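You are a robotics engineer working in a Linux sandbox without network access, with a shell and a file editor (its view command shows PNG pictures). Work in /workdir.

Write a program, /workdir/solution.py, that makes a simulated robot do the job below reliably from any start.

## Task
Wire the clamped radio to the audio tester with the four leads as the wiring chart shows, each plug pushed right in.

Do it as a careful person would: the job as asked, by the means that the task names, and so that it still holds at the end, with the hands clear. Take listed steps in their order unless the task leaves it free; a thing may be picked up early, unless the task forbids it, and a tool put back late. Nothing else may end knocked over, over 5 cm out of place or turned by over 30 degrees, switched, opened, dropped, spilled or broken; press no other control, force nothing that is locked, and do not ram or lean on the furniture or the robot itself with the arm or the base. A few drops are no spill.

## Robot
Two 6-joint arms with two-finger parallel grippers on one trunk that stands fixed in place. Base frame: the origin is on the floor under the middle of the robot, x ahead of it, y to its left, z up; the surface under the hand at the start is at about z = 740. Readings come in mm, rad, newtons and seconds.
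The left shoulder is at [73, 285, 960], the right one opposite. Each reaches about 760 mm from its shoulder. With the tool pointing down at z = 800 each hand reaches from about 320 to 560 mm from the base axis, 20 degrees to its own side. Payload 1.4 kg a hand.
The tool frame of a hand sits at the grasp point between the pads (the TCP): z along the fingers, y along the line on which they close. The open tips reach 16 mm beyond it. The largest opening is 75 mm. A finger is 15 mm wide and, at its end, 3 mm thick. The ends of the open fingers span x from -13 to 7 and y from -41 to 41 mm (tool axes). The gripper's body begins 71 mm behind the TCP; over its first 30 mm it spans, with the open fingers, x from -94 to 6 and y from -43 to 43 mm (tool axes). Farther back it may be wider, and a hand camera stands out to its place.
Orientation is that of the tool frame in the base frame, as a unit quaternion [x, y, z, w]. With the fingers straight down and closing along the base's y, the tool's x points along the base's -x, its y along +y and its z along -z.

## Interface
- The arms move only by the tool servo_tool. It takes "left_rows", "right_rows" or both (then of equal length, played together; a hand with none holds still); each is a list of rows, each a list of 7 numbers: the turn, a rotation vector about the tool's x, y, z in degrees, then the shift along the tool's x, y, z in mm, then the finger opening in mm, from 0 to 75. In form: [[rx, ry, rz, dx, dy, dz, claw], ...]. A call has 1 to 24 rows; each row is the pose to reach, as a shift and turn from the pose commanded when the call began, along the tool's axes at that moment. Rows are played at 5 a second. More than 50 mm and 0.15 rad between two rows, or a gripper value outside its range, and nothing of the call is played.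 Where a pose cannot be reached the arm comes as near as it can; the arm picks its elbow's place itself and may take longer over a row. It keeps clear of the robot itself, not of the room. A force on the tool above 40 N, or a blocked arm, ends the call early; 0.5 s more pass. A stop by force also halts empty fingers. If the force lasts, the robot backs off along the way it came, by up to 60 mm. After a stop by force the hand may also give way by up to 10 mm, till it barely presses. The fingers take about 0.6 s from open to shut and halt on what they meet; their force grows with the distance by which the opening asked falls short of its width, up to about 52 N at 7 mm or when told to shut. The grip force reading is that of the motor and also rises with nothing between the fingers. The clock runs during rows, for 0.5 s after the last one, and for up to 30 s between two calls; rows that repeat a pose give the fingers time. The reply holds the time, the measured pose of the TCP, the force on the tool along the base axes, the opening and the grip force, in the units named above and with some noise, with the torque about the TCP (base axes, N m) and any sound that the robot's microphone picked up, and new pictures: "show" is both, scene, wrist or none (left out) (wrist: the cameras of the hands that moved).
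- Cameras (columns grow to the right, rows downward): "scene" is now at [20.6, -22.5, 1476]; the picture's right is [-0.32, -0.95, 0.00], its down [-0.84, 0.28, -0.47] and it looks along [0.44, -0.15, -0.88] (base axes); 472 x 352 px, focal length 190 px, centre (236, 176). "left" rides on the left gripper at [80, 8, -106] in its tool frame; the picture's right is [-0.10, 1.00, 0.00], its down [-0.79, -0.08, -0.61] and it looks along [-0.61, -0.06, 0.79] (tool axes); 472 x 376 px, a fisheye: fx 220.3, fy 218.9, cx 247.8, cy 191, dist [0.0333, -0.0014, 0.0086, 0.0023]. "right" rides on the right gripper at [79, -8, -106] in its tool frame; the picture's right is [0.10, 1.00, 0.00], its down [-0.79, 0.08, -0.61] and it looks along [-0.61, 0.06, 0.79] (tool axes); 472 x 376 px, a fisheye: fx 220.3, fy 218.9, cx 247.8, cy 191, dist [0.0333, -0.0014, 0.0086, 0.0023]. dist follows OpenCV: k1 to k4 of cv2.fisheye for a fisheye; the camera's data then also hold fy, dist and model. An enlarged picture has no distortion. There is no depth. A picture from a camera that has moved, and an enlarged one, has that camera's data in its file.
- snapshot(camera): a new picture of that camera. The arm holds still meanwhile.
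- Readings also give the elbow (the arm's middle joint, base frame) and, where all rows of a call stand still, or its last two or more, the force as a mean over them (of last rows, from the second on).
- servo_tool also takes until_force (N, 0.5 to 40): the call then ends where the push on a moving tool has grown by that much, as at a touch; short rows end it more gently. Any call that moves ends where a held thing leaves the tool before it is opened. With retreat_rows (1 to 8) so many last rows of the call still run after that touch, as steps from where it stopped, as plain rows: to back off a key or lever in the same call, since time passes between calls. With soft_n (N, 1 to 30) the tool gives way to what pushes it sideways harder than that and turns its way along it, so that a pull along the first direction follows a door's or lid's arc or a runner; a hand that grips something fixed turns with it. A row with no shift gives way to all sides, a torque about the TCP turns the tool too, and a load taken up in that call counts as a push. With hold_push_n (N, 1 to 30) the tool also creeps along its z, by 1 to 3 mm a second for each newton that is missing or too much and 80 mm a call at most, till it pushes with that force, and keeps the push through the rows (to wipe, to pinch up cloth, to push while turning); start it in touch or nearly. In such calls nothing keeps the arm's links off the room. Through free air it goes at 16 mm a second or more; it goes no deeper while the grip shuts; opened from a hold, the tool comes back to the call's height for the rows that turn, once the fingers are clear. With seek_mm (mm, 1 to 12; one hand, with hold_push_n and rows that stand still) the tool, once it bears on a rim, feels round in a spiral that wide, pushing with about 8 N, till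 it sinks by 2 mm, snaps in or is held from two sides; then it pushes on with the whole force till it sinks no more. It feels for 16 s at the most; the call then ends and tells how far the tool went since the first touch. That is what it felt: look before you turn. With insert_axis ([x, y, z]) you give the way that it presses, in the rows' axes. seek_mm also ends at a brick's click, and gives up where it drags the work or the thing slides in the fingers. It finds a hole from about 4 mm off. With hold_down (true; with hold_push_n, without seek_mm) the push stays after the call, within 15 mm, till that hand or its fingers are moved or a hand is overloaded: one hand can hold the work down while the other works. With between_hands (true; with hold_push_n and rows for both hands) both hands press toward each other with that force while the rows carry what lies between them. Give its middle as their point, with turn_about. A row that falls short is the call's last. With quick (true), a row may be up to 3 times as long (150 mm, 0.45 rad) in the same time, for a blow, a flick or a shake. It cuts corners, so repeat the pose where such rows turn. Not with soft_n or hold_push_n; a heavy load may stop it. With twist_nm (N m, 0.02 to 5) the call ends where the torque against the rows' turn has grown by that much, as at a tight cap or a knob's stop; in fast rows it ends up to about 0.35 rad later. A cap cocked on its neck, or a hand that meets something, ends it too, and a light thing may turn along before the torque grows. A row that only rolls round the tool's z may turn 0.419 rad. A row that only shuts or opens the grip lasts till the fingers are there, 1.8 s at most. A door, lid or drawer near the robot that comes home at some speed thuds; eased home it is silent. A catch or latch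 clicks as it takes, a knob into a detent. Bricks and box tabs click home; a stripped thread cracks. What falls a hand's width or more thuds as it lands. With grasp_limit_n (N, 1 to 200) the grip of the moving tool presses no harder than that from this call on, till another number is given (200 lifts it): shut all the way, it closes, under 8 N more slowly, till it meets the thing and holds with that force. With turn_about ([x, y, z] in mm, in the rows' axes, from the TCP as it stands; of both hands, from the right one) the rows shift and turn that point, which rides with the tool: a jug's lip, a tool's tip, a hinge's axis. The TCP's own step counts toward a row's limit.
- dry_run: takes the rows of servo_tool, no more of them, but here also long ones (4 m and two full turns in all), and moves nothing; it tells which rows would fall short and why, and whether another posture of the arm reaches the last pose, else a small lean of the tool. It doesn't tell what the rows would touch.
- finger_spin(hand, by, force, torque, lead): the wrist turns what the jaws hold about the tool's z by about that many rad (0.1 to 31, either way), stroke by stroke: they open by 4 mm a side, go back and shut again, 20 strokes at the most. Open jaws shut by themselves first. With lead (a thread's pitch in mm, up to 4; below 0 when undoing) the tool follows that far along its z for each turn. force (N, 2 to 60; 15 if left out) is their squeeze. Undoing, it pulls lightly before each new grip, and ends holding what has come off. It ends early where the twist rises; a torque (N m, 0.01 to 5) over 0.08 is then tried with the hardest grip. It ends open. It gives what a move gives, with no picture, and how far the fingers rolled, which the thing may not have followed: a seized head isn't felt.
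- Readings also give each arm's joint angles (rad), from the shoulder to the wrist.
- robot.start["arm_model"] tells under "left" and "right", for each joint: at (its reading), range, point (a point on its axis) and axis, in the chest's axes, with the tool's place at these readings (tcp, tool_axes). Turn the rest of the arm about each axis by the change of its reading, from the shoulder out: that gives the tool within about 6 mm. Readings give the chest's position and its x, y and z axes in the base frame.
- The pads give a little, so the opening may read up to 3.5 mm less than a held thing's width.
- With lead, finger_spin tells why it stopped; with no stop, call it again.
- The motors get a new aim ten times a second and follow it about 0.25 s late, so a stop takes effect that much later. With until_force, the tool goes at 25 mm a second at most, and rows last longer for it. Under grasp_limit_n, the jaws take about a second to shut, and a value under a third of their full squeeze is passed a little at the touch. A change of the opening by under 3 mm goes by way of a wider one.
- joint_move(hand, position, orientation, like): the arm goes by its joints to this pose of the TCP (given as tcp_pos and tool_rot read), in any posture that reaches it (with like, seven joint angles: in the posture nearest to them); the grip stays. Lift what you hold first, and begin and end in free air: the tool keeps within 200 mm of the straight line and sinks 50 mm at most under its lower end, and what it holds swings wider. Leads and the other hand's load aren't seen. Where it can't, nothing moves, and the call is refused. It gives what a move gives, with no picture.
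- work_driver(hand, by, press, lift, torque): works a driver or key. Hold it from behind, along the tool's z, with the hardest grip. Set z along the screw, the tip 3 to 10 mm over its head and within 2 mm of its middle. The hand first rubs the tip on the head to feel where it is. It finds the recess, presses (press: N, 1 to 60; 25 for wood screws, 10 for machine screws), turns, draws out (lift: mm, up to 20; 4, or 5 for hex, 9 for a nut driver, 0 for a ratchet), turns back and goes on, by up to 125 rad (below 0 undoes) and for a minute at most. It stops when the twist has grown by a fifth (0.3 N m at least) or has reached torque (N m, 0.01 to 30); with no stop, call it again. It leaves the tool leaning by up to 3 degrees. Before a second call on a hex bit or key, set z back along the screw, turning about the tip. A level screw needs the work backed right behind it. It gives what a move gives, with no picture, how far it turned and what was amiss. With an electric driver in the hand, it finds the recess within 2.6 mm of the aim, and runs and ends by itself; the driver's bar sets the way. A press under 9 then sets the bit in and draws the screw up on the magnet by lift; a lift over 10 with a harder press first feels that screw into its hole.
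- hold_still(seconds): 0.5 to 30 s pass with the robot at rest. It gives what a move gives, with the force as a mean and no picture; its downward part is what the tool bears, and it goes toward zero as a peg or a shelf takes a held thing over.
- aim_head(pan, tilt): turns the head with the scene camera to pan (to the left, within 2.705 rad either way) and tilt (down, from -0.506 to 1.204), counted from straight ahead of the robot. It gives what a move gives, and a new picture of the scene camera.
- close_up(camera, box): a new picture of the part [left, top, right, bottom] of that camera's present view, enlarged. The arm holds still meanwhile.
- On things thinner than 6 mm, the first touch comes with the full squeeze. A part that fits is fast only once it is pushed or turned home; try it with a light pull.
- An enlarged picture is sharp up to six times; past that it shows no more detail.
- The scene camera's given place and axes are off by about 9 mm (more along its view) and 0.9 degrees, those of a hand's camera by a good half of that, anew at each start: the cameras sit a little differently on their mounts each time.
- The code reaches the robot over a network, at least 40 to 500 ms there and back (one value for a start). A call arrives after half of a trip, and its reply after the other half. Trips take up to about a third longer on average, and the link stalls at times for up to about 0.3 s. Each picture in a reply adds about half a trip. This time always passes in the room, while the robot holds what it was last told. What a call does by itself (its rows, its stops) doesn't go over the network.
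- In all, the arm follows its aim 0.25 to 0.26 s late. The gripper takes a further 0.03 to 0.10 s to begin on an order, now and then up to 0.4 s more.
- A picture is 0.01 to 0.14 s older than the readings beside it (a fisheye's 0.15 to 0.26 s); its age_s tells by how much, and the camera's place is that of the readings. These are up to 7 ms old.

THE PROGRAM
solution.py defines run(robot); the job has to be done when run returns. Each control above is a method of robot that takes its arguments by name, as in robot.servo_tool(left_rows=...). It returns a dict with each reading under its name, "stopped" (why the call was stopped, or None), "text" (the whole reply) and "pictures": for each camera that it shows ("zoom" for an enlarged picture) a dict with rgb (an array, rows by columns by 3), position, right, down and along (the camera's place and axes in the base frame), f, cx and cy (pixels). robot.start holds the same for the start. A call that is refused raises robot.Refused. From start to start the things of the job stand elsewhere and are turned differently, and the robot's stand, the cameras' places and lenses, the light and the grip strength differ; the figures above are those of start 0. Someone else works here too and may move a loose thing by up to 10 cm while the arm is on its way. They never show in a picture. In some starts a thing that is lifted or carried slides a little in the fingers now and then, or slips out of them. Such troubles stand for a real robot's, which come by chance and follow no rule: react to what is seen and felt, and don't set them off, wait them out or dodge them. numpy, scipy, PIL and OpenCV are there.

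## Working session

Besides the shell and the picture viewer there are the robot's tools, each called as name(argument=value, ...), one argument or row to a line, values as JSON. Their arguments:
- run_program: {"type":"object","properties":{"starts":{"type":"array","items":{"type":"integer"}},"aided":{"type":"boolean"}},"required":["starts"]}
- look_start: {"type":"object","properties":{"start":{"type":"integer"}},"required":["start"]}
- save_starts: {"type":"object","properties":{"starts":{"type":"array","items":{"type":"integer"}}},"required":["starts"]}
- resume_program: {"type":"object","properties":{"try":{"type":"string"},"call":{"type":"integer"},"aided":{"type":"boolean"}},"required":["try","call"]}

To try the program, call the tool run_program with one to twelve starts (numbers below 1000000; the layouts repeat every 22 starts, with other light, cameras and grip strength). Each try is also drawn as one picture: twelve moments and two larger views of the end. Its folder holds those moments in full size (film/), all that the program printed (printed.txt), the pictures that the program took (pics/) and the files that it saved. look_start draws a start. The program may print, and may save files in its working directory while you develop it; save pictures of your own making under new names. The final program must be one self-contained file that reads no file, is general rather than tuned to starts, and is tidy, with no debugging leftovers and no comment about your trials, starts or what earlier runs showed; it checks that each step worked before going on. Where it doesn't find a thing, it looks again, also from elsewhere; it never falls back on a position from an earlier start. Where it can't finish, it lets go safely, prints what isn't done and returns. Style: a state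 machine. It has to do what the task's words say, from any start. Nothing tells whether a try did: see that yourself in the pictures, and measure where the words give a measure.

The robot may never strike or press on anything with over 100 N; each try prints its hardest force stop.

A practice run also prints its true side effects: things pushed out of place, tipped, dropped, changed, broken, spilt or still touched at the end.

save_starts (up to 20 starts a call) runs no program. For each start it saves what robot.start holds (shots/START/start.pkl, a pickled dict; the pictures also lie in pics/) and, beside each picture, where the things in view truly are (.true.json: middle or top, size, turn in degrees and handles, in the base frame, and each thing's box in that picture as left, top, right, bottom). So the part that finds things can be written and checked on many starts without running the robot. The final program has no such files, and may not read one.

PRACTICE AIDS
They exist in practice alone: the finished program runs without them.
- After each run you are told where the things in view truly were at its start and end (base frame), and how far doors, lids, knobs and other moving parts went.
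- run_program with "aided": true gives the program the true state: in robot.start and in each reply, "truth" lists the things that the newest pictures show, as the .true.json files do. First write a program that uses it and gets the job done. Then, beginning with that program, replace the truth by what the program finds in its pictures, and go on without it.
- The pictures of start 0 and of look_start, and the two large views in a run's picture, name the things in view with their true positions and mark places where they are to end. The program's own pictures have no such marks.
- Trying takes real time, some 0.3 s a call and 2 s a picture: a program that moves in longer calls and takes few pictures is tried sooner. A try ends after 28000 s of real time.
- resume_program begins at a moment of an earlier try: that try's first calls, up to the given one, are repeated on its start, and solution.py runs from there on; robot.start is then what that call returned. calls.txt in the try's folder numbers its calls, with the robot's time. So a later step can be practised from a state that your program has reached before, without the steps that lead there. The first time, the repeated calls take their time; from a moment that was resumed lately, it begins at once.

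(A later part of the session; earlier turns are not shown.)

```bash
cd /workdir; cat dev/parts/70_machine.py
```

```text
# ---------------------------------------------------------------- the state machine

class State(Enum):
    SURVEY = auto()
    LEARN = auto()
    READ_CHART = auto()
    CHOOSE = auto()
    LOOK_AGAIN = auto()
    INSPECT = auto()
    TUG = auto()
    APPROACH = auto()
    GRASP = auto()
    RELAY = auto()
    CARRY = auto()
    LINE_UP = auto()
    ENTER = auto()
    PUSH = auto()
    BACK_OFF = auto()
    RELEASE = auto()
    RECOVER = auto()
    FINISH = auto()
    DONE = auto()


class Wiring:
    """Each state is the method of its name, which gives the next state."""
    HEAD_POSES = ((-0.2, 1.0), (0.1, 0.9), (-0.4, 0.9), (-0.2, 0.75))          # pan, tilt
    ROUNDS = 70
    SEARCH = ((0, 0), (0, 1.8), (0, -1.8), (0, 0), (1.8, 0), (-1.8, 0), (0, 0), (0, 3.4), (0, -3.4))        # left, up

    def __init__(self, robot):
        self.robot = robot
        self.arms = [Arm(robot, side) for side in ("right", "left")]
        self.work = self.planner = self.job = None
        self.end = None                             # the colour and the unit that are being worked on
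        self.scene = None                           # the head's newest view
        self.scene_offset = np.zeros(3)             # from the head's map to the hands'
        self.plug = None                            # the lying plug, as the hand's camera sees it
        self.grip = self.first_grip = None          # the held plug in the tool frame: now, and as the fingers shut
        self.seen = self.miss = None                # the panel, and the pin's tip in its socket, at the last sight
        self.rounds = self.snaps = self.blanks = 0

    def run(self):
        state = State.SURVEY
        while state is not State.DONE:
            try:
                state = getattr(self, state.name.lower())()
            except (Interrupted, self.robot.Refused, ValueError, IndexError) as trouble:
                print(f"{state.name}: {trouble}")
                self.rounds += 1
                if state is State.FINISH:
                    return
                state = State.RECOVER if self.rounds <= self.ROUNDS + 2 else State.FINISH

    # ---- helpers

    def turn_head(self):
        """Aims the head at the bench, another way after each look that was in vain."""
        pan, tilt = self.HEAD_POSES[self.blanks % len(self.HEAD_POSES)]
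        self.scene = View(self.robot.aim_head(pan=pan, tilt=tilt)["pictures"]["scene"])

    def scene_zoom(self, points):
        box = self.scene.frame(np.asarray(points) - self.scene_offset)
        return View(self.robot.close_up(camera="scene", box=box)["pictures"]["zoom"], self.scene_offset)

    def park(self, arm):
        if apart(arm.tool, arm.forward(arm.rest)[0])[0] > 30:
            arm.climb()
            arm.swing(*([arm.rest] if self.work is None else self.work.route(arm, arm.rest)))

    def arrive(self, arm, T, opening):
        """Brings the empty hand to T from above."""
        arm.climb()
        top = arm.angles(arm.within_reach(at_height(T, max(T[2, 3], TRAVEL_Z))))
        arm.swing(*self.work.route(arm, top), opening=opening)
        arm.go(T)

    def lay_down(self, arm, spot):
        """Lowers the held plug onto the mat at `spot` and lets go of it."""
        tool = arm.within_reach(spot @ inv(self.grip))
        arm.travel(arm.within_reach(at_height(tool, max(tool[2, 3] + 35, arm.aim[2, 3]))))
        arm.go(shifted(tool, [0, 0, 18]))
        arm.touch_down(tool)
        arm.grip(OPEN + 6)
        self.grip = None

    def sight(self, reach=8):
        """Looks at the held plug and the panel. `miss` is where its tip is: depth in the socket, left, up."""
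        arm, colour, name = self.job.arm, self.job.colour, self.job.unit
        panel, plug = self.work.panels[name], arm.tool @ self.grip
        half, foot, top = FACE[name]
        y = SOCKETS[self.work.sockets[name][colour], 1]
        window = corners([0], np.clip([y - 112, y + 112], -half - 6, half + 6), [-32, top + 8])
        body = cuboid(plug, -PLUG_HALF, PLUG_HALF)
        view = arm.look(np.vstack([place(self.seen, window), cuboid(plug, -PLUG_HALF - 6, PLUG_HALF + 6)]))
        pin = cuboid(plug, (15, -4, -4), (15 + PIN_LENGTH[colour], 4, 4))
        seen = panel.track(view, view.cover(*arm.fingers(), body, pin, margin=3), self.seen, reach)
        if seen is None:
            return None
        self.seen = seen
        tip = place(inv(seen @ self.work.in_socket(colour, name)) @ plug, [PLUG_HALF[0] + PIN_LENGTH[colour], 0, 0])
        self.miss = tip - [PLUG_HALF[0], 0, 0]
        return view

    @property
    def aside(self):
        """Where to aim, from the middle of the hole: somewhere else after each miss."""
        return self.SEARCH[self.work.misses[self.end] % len(self.SEARCH)]

    @property
    def holds_plug(self):
        return abs(self.job.arm.gap - PLUG_GAP) < 1.2

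    @property
    def snapped(self):
        return self.job.arm.heard["snap"] > self.snaps

    def tool_at(self, depth, aside=(0, 0)):
        """Where the tool must be, by the last sight, for the pin's tip to be at this depth in line with the socket."""
        socket = self.work.in_socket(self.job.colour, self.job.unit, PIN_LENGTH[self.job.colour] - depth)
        return self.seen @ socket @ pose([0, *aside]) @ inv(self.grip)

    def pushing(self, tool, force):
        return self.job.arm.pressing(tool, (tool @ self.grip)[:3, 3], force * self.seen[:3, 0])

    def measure_grip(self):
        """Finds the plug in the fingers, tipped down to stand out against the mat, and checks that it can be pushed home."""
        arm, colour = self.job.arm, self.job.colour
        spot = pose(self.work.socket(colour, self.job.unit, PIN_LENGTH[colour] + 70)[:3, 3] + [0, 0, CARRY_Z - SOCKET_Z])
        tools = [spot @ pose(rotation=turn([0, share * self.job.hold.lean, 0])) @ inv(self.grip) for share in (0.8, 0.6, 0.4, 0.2)]
        arm.travel(next((T for T in tools if arm.reaches(T)), tools[-1]))
        view = arm.look(cuboid(arm.tool @ self.grip, -PLUG_HALF - 10, PLUG_HALF + [PIN_LENGTH[colour] + 6, 10, 10]))
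        plug = PlugFinder(view, colour).in_hand(arm.tool @ self.first_grip)
        if plug is None or not self.holds_plug:
            raise Interrupted("the plug is not seen in the fingers")
        self.grip = inv(arm.tool) @ plug
        fingers = place(inv(self.grip), arm.points(arm.gap))
        if fingers[fingers[:, 2] < 27, 0].max() > PLUG_HALF[0] - 1:
            raise Interrupted("the plug sits too far back in the fingers")

    # ---- states

    def survey(self):
        """Folds the arms away and finds the bench and both rows of sockets."""
        self.scene_offset = np.zeros(3)
        for arm in self.arms:
            arm.opening = OPEN
            self.park(arm)
        self.turn_head()
        bench = find_bench(self.scene)
        if bench is None:
            raise Interrupted("the bench is not seen")
        panels = []
        for guess in find_units(self.scene_zoom(bench.part(0, 520, 0, 1)), bench):
            view = self.scene_zoom(cuboid(guess, (-30, -135, -45), (20, 135, 35)))
            holes = find_holes(view, guess)
            if holes is not None:
                row = view.on_level(holes, SOCKET_Z)
                panels.append(level_pose(row.mean(0), np.arctan2(*(row[0] - row[3])[1::-1]) - np.pi / 2))
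        if len(panels) != 2:
            raise Interrupted("the radio and the tester are not both seen")
        self.work = Workplace(bench, {name: Panel(name, T) for name, T in zip(UNITS, panels)})
        return State.LEARN

    def calibrate(self, arm):
        """Finds where the hand's camera truly sits, from the fingertips against the mat."""
        side, bench = np.sign(arm.pivots[0, 1]), self.work.bench
        y = np.clip(100 * side, bench.right + 150, bench.left - 150)
        for back, inward in product((150, 110), (0, 50, -35, 110)):
            if arm.camera_offset is None:
                self.arrive(arm, pose([self.work.face_x - back, y - side * inward, TRAVEL_Z - 20], leaning(0.0)), 55)
                view = arm.look(place(arm.tool, corners([7], [-45, 45], [-15, 35])))
                arm.camera_offset = camera_offset(view, arm.tool, arm.gap)
        if arm.camera_offset is None:
            raise Interrupted("the fingertips are not seen")

    def learn(self):
        """Looks at both panels from close by, and shifts the head's map to where the hand finds them."""
        arm, shifts = self.arms[0], []
        self.calibrate(arm)
        for panel in self.work.panels.values():
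            rough = panel.pose
            for back, up in ((70, 72), (80, 90), (100, 95), (60, 105)):
                tool = panel.pose @ pose([-back, 0, up], leaning(0.7))
                arm.travel(tool, 75)
                view = arm.look(cuboid(panel.pose, (0, -120, -62), (0, 120, 36)))
                seen = panel.learn(view, view.cover(*arm.fingers(), margin=2))
                if seen is not None:
                    away = panel.pose[:3, :3] @ seen[:3, :3].T @ (seen[:3, 3] - arm.tool[:3, 3])
                    panel.pose = pose([*(arm.tool[:3, 3] + away)[:2], SOCKET_Z], panel.pose[:3, :3])
                    shifts.append(panel.pose[:3, 3] - rough[:3, 3])
                    break
            else:
                raise Interrupted(f"the {panel.name}'s sockets are not made out")
        self.scene_offset = np.mean(shifts, 0)
        self.work.bench = self.work.bench.moved(self.scene_offset)
        for turned in np.linspace(-0.6, -1.1, 6):
            joints = np.r_[turned, arm.FOLDED[1:]]
            if self.work.clearance(arm, arm.forward(joints)[0]) > 52:
                arm.rest = joints
        arm.opening = OPEN
        self.park(arm)
        return State.READ_CHART

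    def read_chart(self):
        """Matches the words on the chart to the labels over the sockets."""
        behind = self.work.panels["radio"].pose
        for low, high in (((200, -480, 20), (340, 200, 300)), ((150, -600, 0), (400, 300, 350)),
                          ((220, -380, 40), (320, 100, 260))):
            view = self.scene_zoom(cuboid(behind, low, high))
            frame = chart_frame(view)
            if frame is None:
                continue
            to_pixels, drop = frame
            rim = to_pixels(corners([-0.85, 1.85], [min(0, drop) - 0.4, max(0, drop) + 0.4], [0])[:, :2])
            words = read_chart(self.scene_zoom(view.origin + 800 * view.ray(rim)))
            sockets = words and {name: match_sockets(words, panel) for name, panel in self.work.panels.items()}
            if sockets and all(sockets.values()):
                self.work.sockets = sockets
                return State.CHOOSE
        raise Interrupted("the wiring chart cannot be read")

    def observe(self):
        bench = self.work.bench
        views = [self.scene_zoom(bench.part(*part)) for part in ((0, 300, 0, 0.52), (0, 300, 0.48, 1))]
        if any(("black", name) not in self.work.seated for name in UNITS) or self.work.failures:
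            views.append(self.scene_zoom(bench.part(230, 560, 0, 0.52)))
        hands = [place(arm.tool, arm.points(arm.gap)) for arm in self.arms]
        return Layout(views, bench, [cuboid(*solid) for solid in self.work.solids()] + hands)

    def choose(self):
        """Looks over the bench with the hands out of the way, and picks the next step."""
        self.end = None
        for arm in self.arms:
            self.park(arm)
        self.rounds += 1
        if self.rounds > self.ROUNDS:
            return State.FINISH
        if len(self.work.seated) == len(ENDS) or any(arm.heard["pop"] for arm in self.arms):
            return State.INSPECT
        self.planner = Planner(self.work, self.observe(), self.arms)
        self.job = self.planner.choose()
        if self.job is None:
            return State.LOOK_AGAIN
        self.end, self.miss = (self.job.colour, self.job.unit), None
        self.calibrate(self.job.arm)
        return State.TUG if isinstance(self.job, Tug) else State.APPROACH

    def look_again(self):
        """With no step found, forgets what was ruled out and turns the head for another view."""
        self.blanks += 1
        if self.blanks > 3 * len(self.HEAD_POSES):
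            print("Looking again did not help.")
            return State.FINISH
        if self.work is None or not self.work.sockets:
            return State.SURVEY
        self.work.phantoms, self.work.fumbles = [], Counter()
        self.turn_head()
        return State.CHOOSE

    def presence(self, colour, name):
        """How well the head sees a plug of this colour in its socket, from 0 to 1."""
        T = self.work.socket(colour, name)
        view = self.scene_zoom(cuboid(T, (-110, -70, -10), (40, 70, 10)))
        fill = colour_maps(view.image, view.mat, 0.7)[colour].astype(np.float32)
        body = corners(np.arange(-12, 13, 4), [-4, 0, 4], [4])
        shifts = corners(np.arange(-12, 13, 2), np.arange(-12, 13, 2), [0])
        return pick(fill, view.project(place(T, body + shifts[:, None]))).mean(1).max()

    def inspect(self):
        """At the end, and when a plug was heard coming out: looks which plugs are still in their sockets."""
        for arm in self.arms:
            arm.heard["pop"] = 0
        self.work.seated = {end for end in self.work.seated if self.presence(*end) > 0.5}
        return State.FINISH if len(self.work.seated) == len(ENDS) else State.CHOOSE

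    def find_cable(self, pinch):
        """The pinching pose, moved onto the cable as the hand's camera sees it."""
        tips = place(pinch, [2, 0, 14])
        points = tips + corners(np.arange(-40, 41.0), np.arange(-40, 41.0), [0])
        view = self.job.arm.look(points)
        fill = colour_maps(view.image, view.mat)[self.job.colour] * (view.cover(*self.job.arm.fingers(), margin=6) == 0)
        points = points[pick(fill.astype(np.float32), view.project(points)) > 0.5]
        if len(points) < 60:
            raise Interrupted("the cable is not seen")
        return shifted(pinch, (cable_pose(points, tips)[:3, 3] - tips) * [1, 1, 0])

    def tug(self):
        """Pinches a cable gently and draws its plug to a better place."""
        arm = self.job.arm
        self.arrive(arm, shifted(self.job.tool, [0, 0, HOVER]), PINCH_OPEN)
        pinch = self.find_cable(self.job.tool)
        arm.go(shifted(pinch, [0, 0, 20]))
        arm.touch_down(pinch)
        arm.play([shifted(arm.aim, [0, 0, -4])] * 2, 10)
        arm.grip(PINCHED)
        if arm.squeeze < 0.6 or arm.gap > 9:
            raise Interrupted("no cable is between the fingers")
        raised = shifted(arm.tool, [0, 0, 14])
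        arm.go(raised, shifted(raised, self.job.pull), shifted(raised, self.job.pull - [0, 0, 8]), stride=15)
        arm.go(arm.aim, shifted(arm.aim, [0, 0, 15]), opening=OPEN, stride=5)
        self.work.fumbles[self.end] = 0
        self.work.failures[self.end] += 1
        self.work.setbacks.append(self.job)
        return State.CHOOSE

    def find_plug(self, guess, radius):
        arm, reach = self.job.arm, [radius + 24, radius + 16, 8]
        finder = PlugFinder(arm.look(cuboid(guess, np.negative(reach), reach)), self.job.colour)
        plug = finder.on_bench(guess, radius)
        return plug if plug is not None and (radius < 20 or finder.has_cable(plug)) else None

    def approach(self):
        """Finds the plug with the hand's camera, and plans anew if it does not lie as the head saw it."""
        job = self.job
        self.arrive(job.arm, shifted(job.tool, [0, 0, HOVER]), OPEN)
        self.work.fumbles[self.end] += 1
        self.plug = self.find_plug(job.plug, 44)
        if self.plug is None:
            self.work.phantoms.append(job)
            raise Interrupted("the plug is not seen from close by")
        moved = norm((self.plug - job.plug)[:2, 3]) > 28
        lying = level_pose([*(self.plug if moved else job.plug)[:2, 3], PLUG_Z], heading(self.plug))
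        if moved or apart(lying, job.plug)[1] > 0.25:
            job = self.planner.job(*self.end, lying, [job.arm])
        if job is None:
            raise Interrupted("the plug cannot be gripped as it lies")
        self.job = job
        return State.GRASP

    def grasp(self):
        """Lowers the fingers around the plug, each step corrected by a picture, and shuts them.

        A finger may meet the mat or a cable early, so the leeway grows with each step that was meant to be the last."""
        arm, hold, plug, lows = self.job.arm, self.job.hold.pose, self.plug, 0
        for step in range(9):
            off = place(inv(level_pose(plug[:3, 3], heading(plug))), arm.tool[:3, 3]) - hold[:3, 3] + [0, 0, 0.7]
            if (np.abs(off) < np.array([3, 4.5, 3]) + np.clip(lows - 1, 0, 2) * np.array([1.5, 0.75, 2.2])).all():
                break
            if step == 8 or lows == 5:
                raise Interrupted("the fingers do not get down to the plug")
            height = 0 if (np.abs(off) < [9, 5 + step / 3, 30]).all() else 19
            lows += height == 0
            yaw = heading(plug if off[2] > 10 else arm.tool @ inv(hold))
            arm.go(arm.leading(shifted(level_pose(plug[:3, 3], yaw) @ hold, [0, 0, height])), stride=12)
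            found = self.find_plug(plug, 12)
            plug = plug if found is None else found
        held = inv(arm.tool) @ plug
        along, across = unit(held[:3, 0] * [1, 0, 1]), [0, np.sign(held[1, 1]), 0]
        arm.grip(0, grasp_limit_n=10)
        arm.go(shifted(arm.aim, [0, 0, 10]), stride=4, grasp_limit_n=200)
        if not self.holds_plug:
            raise Interrupted("the fingers did not shut on the plug alone")
        self.grip = self.first_grip = pose(held[:3, 3] * [1, 0, 1], np.column_stack([along, across, np.cross(along, across)]))
        self.seen = self.work.panels[self.job.unit].pose
        self.lift(arm, plug)
        return State.CARRY if self.job.spot is None else State.RELAY

    def lift(self, arm, plug):
        """Draws the plug back from under cables that its pin would hook, and raises it clear of the units."""
        back = shifted(arm.aim, -(8 + PIN_LENGTH[self.job.colour]) * plug[:3, 0])
        if self.work.clearance(arm, back) < 2 or not arm.reaches(back, shifted(back, [0, 0, 70])):
            back = arm.aim
        away = min(0.0, self.work.face_x - 75 - (back @ self.grip)[0, 3])
        arm.go(back, shifted(back, [0.3 * away, 0, 25]), shifted(back, [away, 0, CARRY_Z - PLUG_Z - 10]), stride=20)

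    def relay(self):
        self.lay_down(self.job.arm, self.job.spot)
        self.work.fumbles[self.end] = 0
        return State.CHOOSE

    def carry(self):
        """Brings the plug before its socket, and finds both."""
        arm = self.job.arm
        self.measure_grip()
        self.work.fumbles[self.end], self.snaps = 0, arm.heard["snap"]
        arm.go(self.work.socket(*self.end, PIN_LENGTH[self.job.colour] + 32) @ inv(self.grip))
        for lift in (0, 14, -22):
            if lift:
                arm.go(shifted(arm.aim, [0, 0, lift]))
            if self.sight(24):
                return State.LINE_UP
        raise Interrupted("the panel is not recognised")

    def line_up(self):
        """Nears the socket in steps, each corrected by a picture, till the tip is just before the hole."""
        arm, aside = self.job.arm, self.aside
        for _ in range(6):
            gap, off = -self.miss[0], norm(self.miss[1:] - aside)
            if 2 < gap < 10 and off < 2:
                break
            arm.go(arm.leading(self.tool_at(-15 if gap > 22 else -6, aside)), stride=5)
            if not self.sight() and not self.sight(24):
                raise Interrupted("the panel was lost from view")
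        if norm(self.miss[1:] - aside) > 7 or self.miss[0] < -22:
            raise Interrupted("something holds the plug back")
        return State.ENTER

    def enter(self):
        """Sets the pin into the hole with a light push."""
        arm, depth = self.job.arm, max(4, PIN_LENGTH[self.job.colour] - 16)
        aim = arm.leading(self.tool_at(depth, self.aside))
        arm.play(through(arm.aim, aim, stride=3) + through(aim, self.pushing(aim, 3.5), stride=10))
        self.sight()
        landed = self.miss[0] > depth - 8 and min(norm(self.miss[1:]), norm(self.miss[1:] - self.aside)) < 2.8 + depth / 15
        return State.PUSH if landed or self.snapped else State.BACK_OFF

    def press(self, force, wiggle=0.0):
        """Pushes the plug toward home in one swell of force. Tells whether the force ebbed as gently as it rose."""
        arm, home = self.job.arm, self.tool_at(PIN_LENGTH[self.job.colour])
        rocked = [home @ self.grip @ pose(rotation=turn([0, way * wiggle, 0])) @ inv(self.grip) for way in (1, 0, -1)]
        swell = [self.pushing(home, share * force) for share in (0.25, 0.5, 0.75)]
        peak = [self.pushing(T, force) for T in rocked for _ in range(2 if wiggle else 1)]
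        try:
            arm.play(through(arm.aim, *swell, peak[0], stride=30) + through(*peak, swell[1], home, stride=48))
        except Interrupted as stop:
            if "blocked" not in str(stop):
                raise
            return False
        return True

    def push(self):
        """Pushes harder and with a wiggle each time till the plug snaps in, and checks that it stays right in."""
        length = PIN_LENGTH[self.job.colour]
        for force, wiggle in ((19, 0.0), (24, 0.06), (27, 0.1)):
            gentle = self.press(force, wiggle)
            seen = self.sight()
            if self.snapped or seen and (self.miss[0] < 3 or norm(self.miss[1:]) > 3 + self.miss[0] / 7):
                break
        for force in (19, 21):
            if self.snapped and not (gentle and self.miss[0] > length - 2):
                gentle = self.press(force)
                seen = self.sight()
        if not self.snapped or seen and self.miss[0] < length - 4.5:
            return State.BACK_OFF
        self.work.seated.add(self.end)
        return State.RELEASE

    def withdraw(self):
        """Draws the pin straight out of the socket, or away from the panel."""
        arm = self.job.arm
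        back = -(max(self.miss[0], 0) + 18) * self.seen[:3, 0]
        arm.go(arm.tool, shifted(arm.tool, back), stride=12)
        self.miss = None

    def back_off(self):
        """After a miss, begins anew; after every third one, with a new grip."""
        self.withdraw()
        self.work.misses[self.end] += 1
        if self.work.misses[self.end] % 3 == 0:
            raise Interrupted("the plug does not go in")
        return State.CARRY

    def release(self):
        arm = self.job.arm
        arm.play(straight(arm.aim, arm.tool))
        self.grip = None
        arm.grip(OPEN)
        arm.go(arm.aim @ pose([0, 0, -35]), stride=12)
        return State.CHOOSE

    def recover(self):
        """Lays down what is still held, and counts the failure against its end."""
        if self.work is None or not self.work.sockets:
            return State.LOOK_AGAIN
        if self.end is None:
            return State.CHOOSE
        arm = self.job.arm
        self.work.failures[self.end] += 1
        self.work.setbacks.append(self.job)
        try:
            if self.grip is not None and arm.gap > 10:
                if self.miss is not None and self.miss[0] > -8:
                    self.withdraw()
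                plug = arm.tool @ self.grip
                self.lay_down(arm, level_pose([min(plug[0, 3], self.work.face_x - 90), plug[1, 3], PLUG_Z], heading(plug)))
        finally:
            self.grip = None
        arm.grip(OPEN, grasp_limit_n=200)
        return State.CHOOSE

    def finish(self):
        """Takes the hands away and tells what is not done."""
        for colour, name in ENDS:
            if self.work is None or (colour, name) not in self.work.seated:
                print(f"Not done: the {colour} lead is not in the {name}.")
        for arm in self.arms:
            if arm.opening < OPEN:
                arm.grip(OPEN)
            self.park(arm)
        return State.DONE


def run(robot):
    Wiring(robot).run()
```

```bash
cd /workdir; cat dev/parts/60_plan.py dev/parts/35_chart.py
```

```text
# ---------------------------------------------------------------- what to do next

@dataclass
class Step:
    """Work on one end of a lead: the end that belongs in `unit`."""
    cost: float
    colour: str
    unit: str
    arm: Arm


@dataclass
class Job(Step):
    """Take the plug that lies at `plug` to its socket, or else lay it down at the handier `spot`."""
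    plug: np.ndarray
    hold: Hold
    spot: np.ndarray = None

    @property
    def tool(self):
        return self.plug @ self.hold.pose


@dataclass
class Tug(Step):
    """Pinch the cable with the hand at `tool` and shift it by `pull`, to bring its plug within reach."""
    tool: np.ndarray
    pull: np.ndarray


class Workplace:
    """The bench, the units and the plugs that sit in them."""

    def __init__(self, bench, panels):
        self.bench, self.panels = bench, panels
        self.sockets = {}
        self.seated = set()
        self.failures = Counter()           # by end, a pair of colour and unit
        self.misses = Counter()             # pushes beside the hole, by end
        self.fumbles = Counter()            # failed grasps in a row, by end
        self.setbacks = []                  # the steps that are not to be repeated: failed ones, and tugs
        self.phantoms = []                  # the jobs whose plug was seen from the head but not from close by

    @property
    def face_x(self):
        return min(panel.pose[0, 3] for panel in self.panels.values())

    def in_socket(self, colour, name, short=0.0):
        """A plug's pose in its panel's frame when it is `short` of being right in."""
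        return pose(SOCKETS[self.sockets[name][colour]] - [PLUG_HALF[0] + short, 0, 0])

    def socket(self, colour, name, short=0.0):
        return self.panels[name].pose @ self.in_socket(colour, name, short)

    def solids(self):
        """What stands on the bench, as boxes (pose, low corner, high corner); the last one holds the chart."""
        return ([(panel.pose, *HOUSING[name]) for name, panel in self.panels.items()]
                + [(self.socket(*end), (-28, -8, -8), (15, 8, 8)) for end in sorted(self.seated)]
                + [(self.panels["radio"].pose, (180, -520, -46), (420, 95, 320))])

    def gaps(self, points):
        """How far points keep from the solids, the wall, the tool cabinet and the robot's stand."""
        gaps = [box_gap(place(inv(T), points), low, high) for T, low, high in self.solids()]
        return np.min([*gaps, points[:, 1] - self.bench.right + 30,
                       box_gap(points, (self.bench.front + 210, self.bench.left + 35, 0), (2000, 2000, 980)),
                       box_gap(points, (-500, -500, 0), (170, 500, 895))], 0)

    def clearance(self, arm, tool, opening=OPEN):
        """How far the hand keeps from all these, even if it is tilted by some degrees more than it reads."""
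        points = arm.points(opening)
        return (self.gaps(place(tool, points)) - 0.08 * norm(points, axis=1)).min()

    def awkwardness(self, arm, tool):
        """The cost of gripping at a pose where the arm sways or sags, or where it has failed before."""
        failed = [apart(tool, step.tool) for step in self.setbacks if step.arm is arm]
        return (3 * arm.unsteadiness(tool) + ramp(norm((tool[:3, 3] - arm.pivots[0])[:2]), 500, 600)
                + sum(0.7 + (angle < 0.15) for distance, angle in failed if distance < 30))

    def route(self, arm, goal):
        """Postures that lead to `goal`, by way of a folded arm where the hand would else come near something."""
        folded = [np.r_[joints[0], arm.FOLDED[1:]] for joints in (arm.joints, goal)]
        routes = ([goal], [np.r_[goal[0], arm.joints[1:]], goal], [np.r_[arm.joints[0], goal[1:]], goal], [*folded, goal])
        return min(routes, key=lambda route: len(route) / 25
                   + sum(ramp(self.clearance(arm, T), 70, -30) ** 2 for T in arm.arc(route, 12)))

    def anchor(self, colour):
        """Where the cable leaves the lead's seated plug, or None."""
        return next((self.socket(*end, 25)[:3, 3] for end in self.seated if end[0] == colour), None)


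class Planner:
    """Chooses the next step from one layout."""
    HOLDS = sorted((Hold(*np.radians([lean, roll]), backward) for roll in range(-21, 22, 7) for lean, backward in
                    [*product((0, 10), (False, True)), *product(range(20, 46, 5), [False])]), key=lambda hold: hold.cost)

    def __init__(self, work, layout, arms):
        self.work, self.layout, self.arms = work, layout, arms
        self.loose = {colour: self.likely(colour) for colour in COLOURS}

    def likely(self, colour):
        """The poses of a lead's loose plugs, as far as they are seen."""
        found = [(score - 0.15 * sum(job.colour == colour and apart(T, job.plug)[0] < 12 for job in self.work.phantoms), T)
                 for score, T in self.layout.plugs(colour)]
        found = [T for score, T in sorted(found, key=lambda item: -item[0]) if score > self.layout.LIKELY]
        return found[:sum((colour, name) not in self.work.seated for name in UNITS)]

    def open_ends(self):
        """For each end that is not in its socket: its colour, its unit and where its plug lies, or None."""
        middle = np.mean([panel.pose[1, 3] for panel in self.work.panels.values()])
        for colour in COLOURS:
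            names = [name for name in UNITS if (colour, name) not in self.work.seated]
            plugs = sorted(self.loose[colour], key=lambda T: -T[1, 3])
            if len(plugs) == 1 and plugs[0][1, 3] < middle:
                names.reverse()
            pairing = product if colour == "black" else zip             # the long lead reaches either way round
            yield from ((colour, name, plug) for name, plug in pairing(names, (plugs + [None, None])[:len(names)]))

    def choose(self):
        """The cheapest step that brings an open end nearer to its socket, or None."""
        best = None
        for urgency, colour, name, plug in sorted(((self.urgency(*end), *end) for end in self.open_ends()), key=lambda e: e[0]):
            if best is not None and best.cost <= urgency:
                break
            step = self.tug(colour, name, plug) if self.remote(plug) else None
            if step is None and plug is not None and self.work.fumbles[colour, name] < 2:
                step = self.job(colour, name, plug, self.arms)
            if step is None and not self.remote(plug):
                step = self.tug(colour, name, plug)
            if step is not None:
                step.cost += urgency
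                best = step if best is None or step.cost < best.cost else best
        return best

    def remote(self, plug):
        """Whether a plug is out of sight or lies far back, so that it had better be drawn forward by its cable."""
        return plug is None or plug[0, 3] > self.work.face_x + 110

    def urgency(self, colour, name, plug):
        """Least for plugs near the panels and for a lead that is half done; the long black one comes last.

        An end waits while its cable would hang down from the socket onto another lead's plug."""
        cost = 0.8 * self.work.failures[colour, name]
        if colour == "black":
            return cost + 45 - 5 * self.remote(plug) + 6 * (name == "tester")
        below = inv(self.work.socket(colour, name))
        cost += 10 * any(box_gap(place(below, T[:3, 3])[:2], (-115, 0), (15, 0)) < 36
                         for other in COLOURS if other not in (colour, "black") for T in self.loose[other])
        if plug is not None and plug[0, 3] < self.work.face_x:
            ys = [panel.pose[1, 3] for panel in self.work.panels.values()]
            away = box_gap(plug[:2, 3], (self.work.face_x, min(ys) - 80), (np.inf, max(ys) + 80))
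            cost -= 4 * ramp(away, 220, 60) + 8 * ramp(away, 100, 40)
        return cost + 16 - 4 * (self.work.anchor(colour) is not None)

    def usable(self, colour):
        """The holds for a plug; the black one's long pin must stay in the camera's view."""
        return [hold for hold in self.HOLDS if colour != "black" or hold.lean < 0.65]

    def holds(self, arm, plug, among):
        """Those of the holds with which an arm can grip a lying plug, with their costs."""
        for hold in among:
            tool = plug @ hold.pose
            clearance = min(self.work.clearance(arm, tool), 12)
            if clearance > 0 and arm.reaches(tool, shifted(tool, [0, 0, HOVER + 20])):
                yield hold.cost + (12 - clearance) / 6 + self.work.awkwardness(arm, tool), hold

    def pushing_holds(self, arm, colour, name):
        """The holds with which an arm can push a plug into its socket."""
        able = {hold for hold in self.usable(colour) if hold.pushes and not hold.roll and arm.reaches(
            *(self.work.socket(colour, name, short) @ hold.pose for short in (-8, 90)))}
        return [hold for hold in self.HOLDS if hold.upright in able]

    def job(self, colour, name, plug, arms):
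        """The plainest way to take a lying plug to its socket, or else to a handier place; or None."""
        room = self.layout.room(colour)
        covered = 1.5 * ramp(self.layout.at(room, place(plug, corners([-12, -4, 4, 12], [0], [0]))).min(), 9, 4)
        pushing = {arm: self.pushing_holds(arm, colour, name) for arm in self.arms}
        options = []
        for arm in arms:
            stretch = ramp(norm((self.work.socket(colour, name)[:3, 3] - arm.pivots[0])[:2]), 450, 620)
            options += [(cost + stretch, True, arm, hold) for cost, hold in islice(self.holds(arm, plug, pushing[arm]), 8)]
        if min((option[0] for option in options), default=np.inf) > 3:
            options += [(cost + 2.5, False, arm, hold) for arm in arms
                        for cost, hold in islice(self.holds(arm, plug, self.usable(colour)), 10)]
        tried = set()
        for cost, direct, arm, hold in sorted(options, key=lambda option: option[0]):
            if (direct, arm, hold.upright) not in tried:
                tried.add((direct, arm, hold.upright))
                spot = None if direct else self.relay_spot(colour, name, plug, arm, hold.upright, pushing)
                if direct or spot is not None:
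                    return Job(0.5 * cost + covered, colour, name, arm, plug, hold, spot)
        return None

    def unhandiness(self, T, room):
        """How badly a plug would lie at T for picking it up."""
        return (2 * ramp(self.layout.at(room, place(T, corners([-20, 0, 20], [0], [0]))).min(), 40, 8)
                + 3 * ramp(self.work.gaps(T[None, :3, 3])[0], 75, 20) + 4 * ramp(T[0, 3], 420, 720)
                + 3 * ramp(self.work.bench.inside(T[:3, 3]), 85, 10) + 3 * ramp(abs(heading(T)), 1.6, 2.3))

    def relay_spot(self, colour, name, plug, giver, hold, pushing):
        """A free place on the mat where an arm can lay a plug down for one of the pushing holds, or None."""
        bench, room, socket = self.work.bench, self.layout.room(None), self.work.socket(colour, name)[:3, 3]
        takers, anchor = [arm for arm in self.arms if pushing[arm]], self.work.anchor(colour)
        points = corners(np.arange(bench.front + 55, self.work.face_x - 50, 22),
                         np.arange(bench.right + 60, bench.left - 60, 25), [PLUG_Z])
        if anchor is not None:
            points = points[norm(points - anchor, axis=1) < max(norm(plug[:3, 3] - anchor), norm(socket - anchor) + 20)]
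        spots = [level_pose(point, yaw) for point in points for yaw in (0, 0.6, -0.6, 1.3, -1.3)
                 if norm((point - giver.pivots[0])[:2]) < 600 and any(norm((point - arm.pivots[0])[:2]) < 590 for arm in takers)]
        costs = [self.unhandiness(T, room) + 0.3 * abs(heading(T)) + norm(T[:3, 3] - socket) / 400 for T in spots]
        best, least = None, np.inf
        for k in np.argsort(costs)[:300]:
            tool = spots[k] @ hold.pose
            if costs[k] < least and self.work.clearance(giver, tool) > 8 and giver.reaches(tool):
                for arm in takers:
                    beyond = shifted(spots[k], 25 * unit((tool[:3, 3] - arm.pivots[0]) * [1, 1, 0]))
                    for cost, _ in islice(self.holds(arm, beyond, pushing[arm][:12]), 1):
                        best, least = (spots[k], costs[k] + cost) if costs[k] + cost < least else (best, least)
        return best

    def tug(self, colour, name, plug):
        """A pull at the cable of a plug that cannot be gripped where it lies, or that is out of sight; or None."""
        anchor = self.work.anchor(colour)
        others = [anchor] if anchor is not None else [T[:3, 3] for T in self.loose[colour] if T is not plug]
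        points, along = self.layout.strand(colour, next(iter(others), None) if plug is None else place(plug, [-12, 0, 0]))
        if not len(points):
            return None
        if plug is None and others:
            along = along.max() - along
        end = points[along.argmin()]
        room, crowd = self.layout.room(colour), self.layout.at(self.layout.crowd(colour), points)
        costs = np.abs(along - 75) / 150 + 8 * ramp(self.layout.at(room, points), 36, 8) ** 2
        free = (along > 30) & (along < 400) & (crowd < 1.35 * np.median(crowd))
        tethers = np.full(len(points), np.inf)
        if anchor is not None:
            free &= norm(points - anchor, axis=1) > 85
            tethers = np.maximum(norm(points - anchor, axis=1), 0.8 * (along.max() - along))
        best, least = None, np.inf
        for k in sorted(np.nonzero(free)[0][::2], key=lambda k: costs[k]):
            for arm in self.arms if costs[k] < least else []:
                for cost, pinch in sorted(self.pinches(arm, cable_pose(points, points[k])), key=lambda option: option[0])[:1]:
                    for rest, pull in self.pulls(pinch, end, along[k], room, others, tethers[k]):
                        if costs[k] + cost + rest < least and self.can_pull(arm, pinch, pull):
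                            best, least = Tug(2.0, colour, name, arm, pinch, pull), costs[k] + cost + rest
        return best

    def pinches(self, arm, cable):
        """The tool's poses in which an arm can pinch a cable, with their costs."""
        outward = (cable[:3, 3] - arm.pivots[0])[:2]
        about = np.pi * (cable[:2, 0] @ outward < 0)
        for askew, lean in product((0, 0.4, -0.4, 0.8, -0.8), (0.0, 0.25)):
            pinch = cable @ pose([0, 0, 8.5], turn([0, 0, about + askew]) @ leaning(lean))
            clearance = min(self.work.clearance(arm, pinch, PINCH_OPEN), 12)
            if (norm(outward) < 620 and clearance > 1 and arm.reaches(pinch, shifted(pinch, [0, 0, 90]))
                    and arm.unsteadiness(pinch) < 0.5):
                yield 1.5 * abs(askew) + lean + (12 - clearance) / 10 + self.work.awkwardness(arm, pinch), pinch

    def pulls(self, pinch, end, trailing, room, others, tether):
        """Shifts of a pinched cable, within `tether` of its other end, with their costs, the least first.

        The fingers should not cross another lead, and the trailing end should come to lie well and by itself."""
        options = []
        for angle, length in product(np.radians(np.arange(0, 360, 20)), (70, 110, 150, 200)):
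            pull = length * np.array([np.cos(angle), np.sin(angle), 0])
            path, tail = np.linspace(0, 1, 11)[:, None] * pull + pinch[:3, 3] * [1, 1, 0], end * [1, 1, 0]
            slack = max(norm(tail - path[0]), 0.9 * trailing)
            for hand in path:
                tail = hand + unit(tail - hand) * min(slack, norm(tail - hand))
            rest = level_pose(tail + [0, 0, PLUG_Z], np.arctan2(*(tail - hand)[1::-1]))
            if (norm((tail - end)[:2]) > 32 + trailing / 7 and self.work.bench.inside(hand) > 30
                    and all(norm((hand - other)[:2]) < tether for other in others)):
                crossing = ramp(self.layout.at(room, path[2:]).min(), 32, 12)
                crowding = sum(ramp(norm((tail - other)[:2]), 95, 35) for other in others)
                options.append((self.unhandiness(rest, room) + length / 300 + 4 * (crossing + crowding), pull))
        return sorted(options, key=lambda option: option[0])[:25]

    def can_pull(self, arm, pinch, pull):
        stops = [shifted(pinch, pull * share) for share in (0.25, 0.5, 0.75, 1)]
        return all(self.work.clearance(arm, T, PINCH_OPEN) > 1 for T in stops) and arm.reaches(*stops[1::2])


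def cable_pose(points, near):
    """A level pose on the cable that these points cover, next to `near` and with x along the cable."""
    points = points[norm(points - points[norm(points - near, axis=1).argmin()], axis=1) < 14]
    way = np.linalg.svd(points - points.mean(0), full_matrices=False)[2][0]
    return level_pose([*points.mean(0)[:2], PLUG_Z], np.arctan2(way[1], way[0]))
# ---------------------------------------------------------------- the wiring chart

def chart_bar(likeness):
    """The left and right end of the widest level bar in a colour's map, or None."""
    count, labels, boxes, _ = cv2.connectedComponentsWithStats((likeness > 0.5).astype(np.uint8))
    bars = [k for k in range(1, count) if boxes[k, 2] > max(12, 2 * boxes[k, 3])]
    if not bars:
        return None
    pixels = np.argwhere(labels == max(bars, key=lambda k: boxes[k, 4]))[:, ::-1].astype(float)
    middle = pixels.mean(0)
    way = np.linalg.svd(pixels - middle, full_matrices=False)[2][0]
    way *= np.sign(way[0])
    return middle + np.outer(np.percentile((pixels - middle) @ way, [1, 99]), way)


def chart_frame(view):
    """Maps (along, down) on the chart to pixels, in lengths of its red and yellow bars; or None."""
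    maps = colour_maps(view.image, view.mat)
    red, yellow = chart_bar(maps["red"]), chart_bar(maps["yellow"])
    if red is None or yellow is None or not 0.7 < norm(red[1] - red[0]) / norm(yellow[1] - yellow[0]) < 1.4:
        return None
    drop = (yellow - red)[:, 1].mean() / norm(red[1] - red[0])
    if abs(drop) < 0.15:
        return None
    warp = cv2.getPerspectiveTransform(np.float32([[0, 0], [1, 0], [0, drop], [1, drop]]), np.float32([*red, *yellow]))
    return (lambda spots: cv2.perspectiveTransform(np.float32(spots).reshape(-1, 1, 2), warp).reshape(np.shape(spots))), drop


def word_shape(marks):
    """A word's picture, cut to its ink and brought to one size."""
    strong = marks > 0.45 * np.percentile(marks, 98)
    rows, columns = np.nonzero(strong.mean(1) > 0.08)[0], np.nonzero(strong.sum(0) > 1)[0]
    word = cv2.resize(marks[rows[0]:rows[-1] + 1, columns[0]:columns[-1] + 1], (96, 20), interpolation=cv2.INTER_AREA)
    word = cv2.GaussianBlur(word, (0, 0), 1.5)
    return unit((word - word.mean()).ravel())


def read_chart(view):
    """For each colour, the shapes of the words left and right of its bar; or None."""
    frame = chart_frame(view)
    if frame is None:
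        return None
    to_pixels, drop = frame
    along, down = np.arange(-0.72, 1.72, 0.01), np.arange(min(0, drop) - 0.8, max(0, drop) + 0.8, 0.01)
    sheet = pick(view.image, to_pixels(np.dstack(np.meshgrid(along, down))))
    marks, grey = ink(sheet, 21), sheet.mean(2)
    caps = (np.abs(along - 0.07) < 0.04) | (np.abs(along - 0.93) < 0.04)
    shade = cv2.blur((grey[:, caps].mean(1) / np.median(grey[:, np.abs(along - 0.5) < 0.6], 1))[:, None], (1, 5))[:, 0]
    rows = {"red": np.abs(down).argmin(), "yellow": np.abs(down - drop).argmin()}
    beside = (np.abs(along + 0.25) < 0.2), (np.abs(along - 1.25) < 0.2)
    worded = np.minimum(*(cv2.blur(marks[:, part].mean(1)[:, None], (1, 7))[:, 0] for part in beside))
    lines = [row for row in range(12, len(down) - 12) if worded[row] == worded[row - 12:row + 13].max()
             and worded[row] > 0.5 * worded[rows["red"]] and min(abs(row - k) for k in rows.values()) > 14]
    barred = sorted(lines, key=lambda row: sum(abs(row - k) for k in rows.values()) + 1e3 * (
        marks[row - 4:row + 5, np.abs(along - 0.5) < 0.3].max(0).min() < 0.05))[:2]
    if len(barred) < 2:
        return None
    rows["black"], rows["white"] = sorted(barred, key=lambda row: shade[row])
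    ends = to_pixels([[u, down[row]] for u in (-0.68, 1.68) for row in rows.values()])
    if (ends < 0).any() or (ends > view.size).any():
        return None
    return {colour: [word_shape(marks[row - 11:row + 12, part]) for part in (along < -0.04, along > 1.04)]
            for colour, row in rows.items()}


def match_sockets(words, panel):
    """Each colour's socket on a panel, by the chart's words and the holes' sizes; or None if it is unclear."""
    side = UNITS.index(panel.name)
    labels = [word_shape(label) for label in panel.labels()]
    likeness = np.array([[words[colour][side] @ label for label in labels] for colour in COLOURS])
    unfit = np.abs(panel.bores() - 0.6 - np.array([[PIN_RADIUS[colour]] for colour in COLOURS]))
    sockets = linear_sum_assignment(np.maximum(unfit - 0.25, 0) - likeness)[1]
    return dict(zip(COLOURS, sockets)) if likeness[range(4), sockets].mean() > 0.45 else None
```

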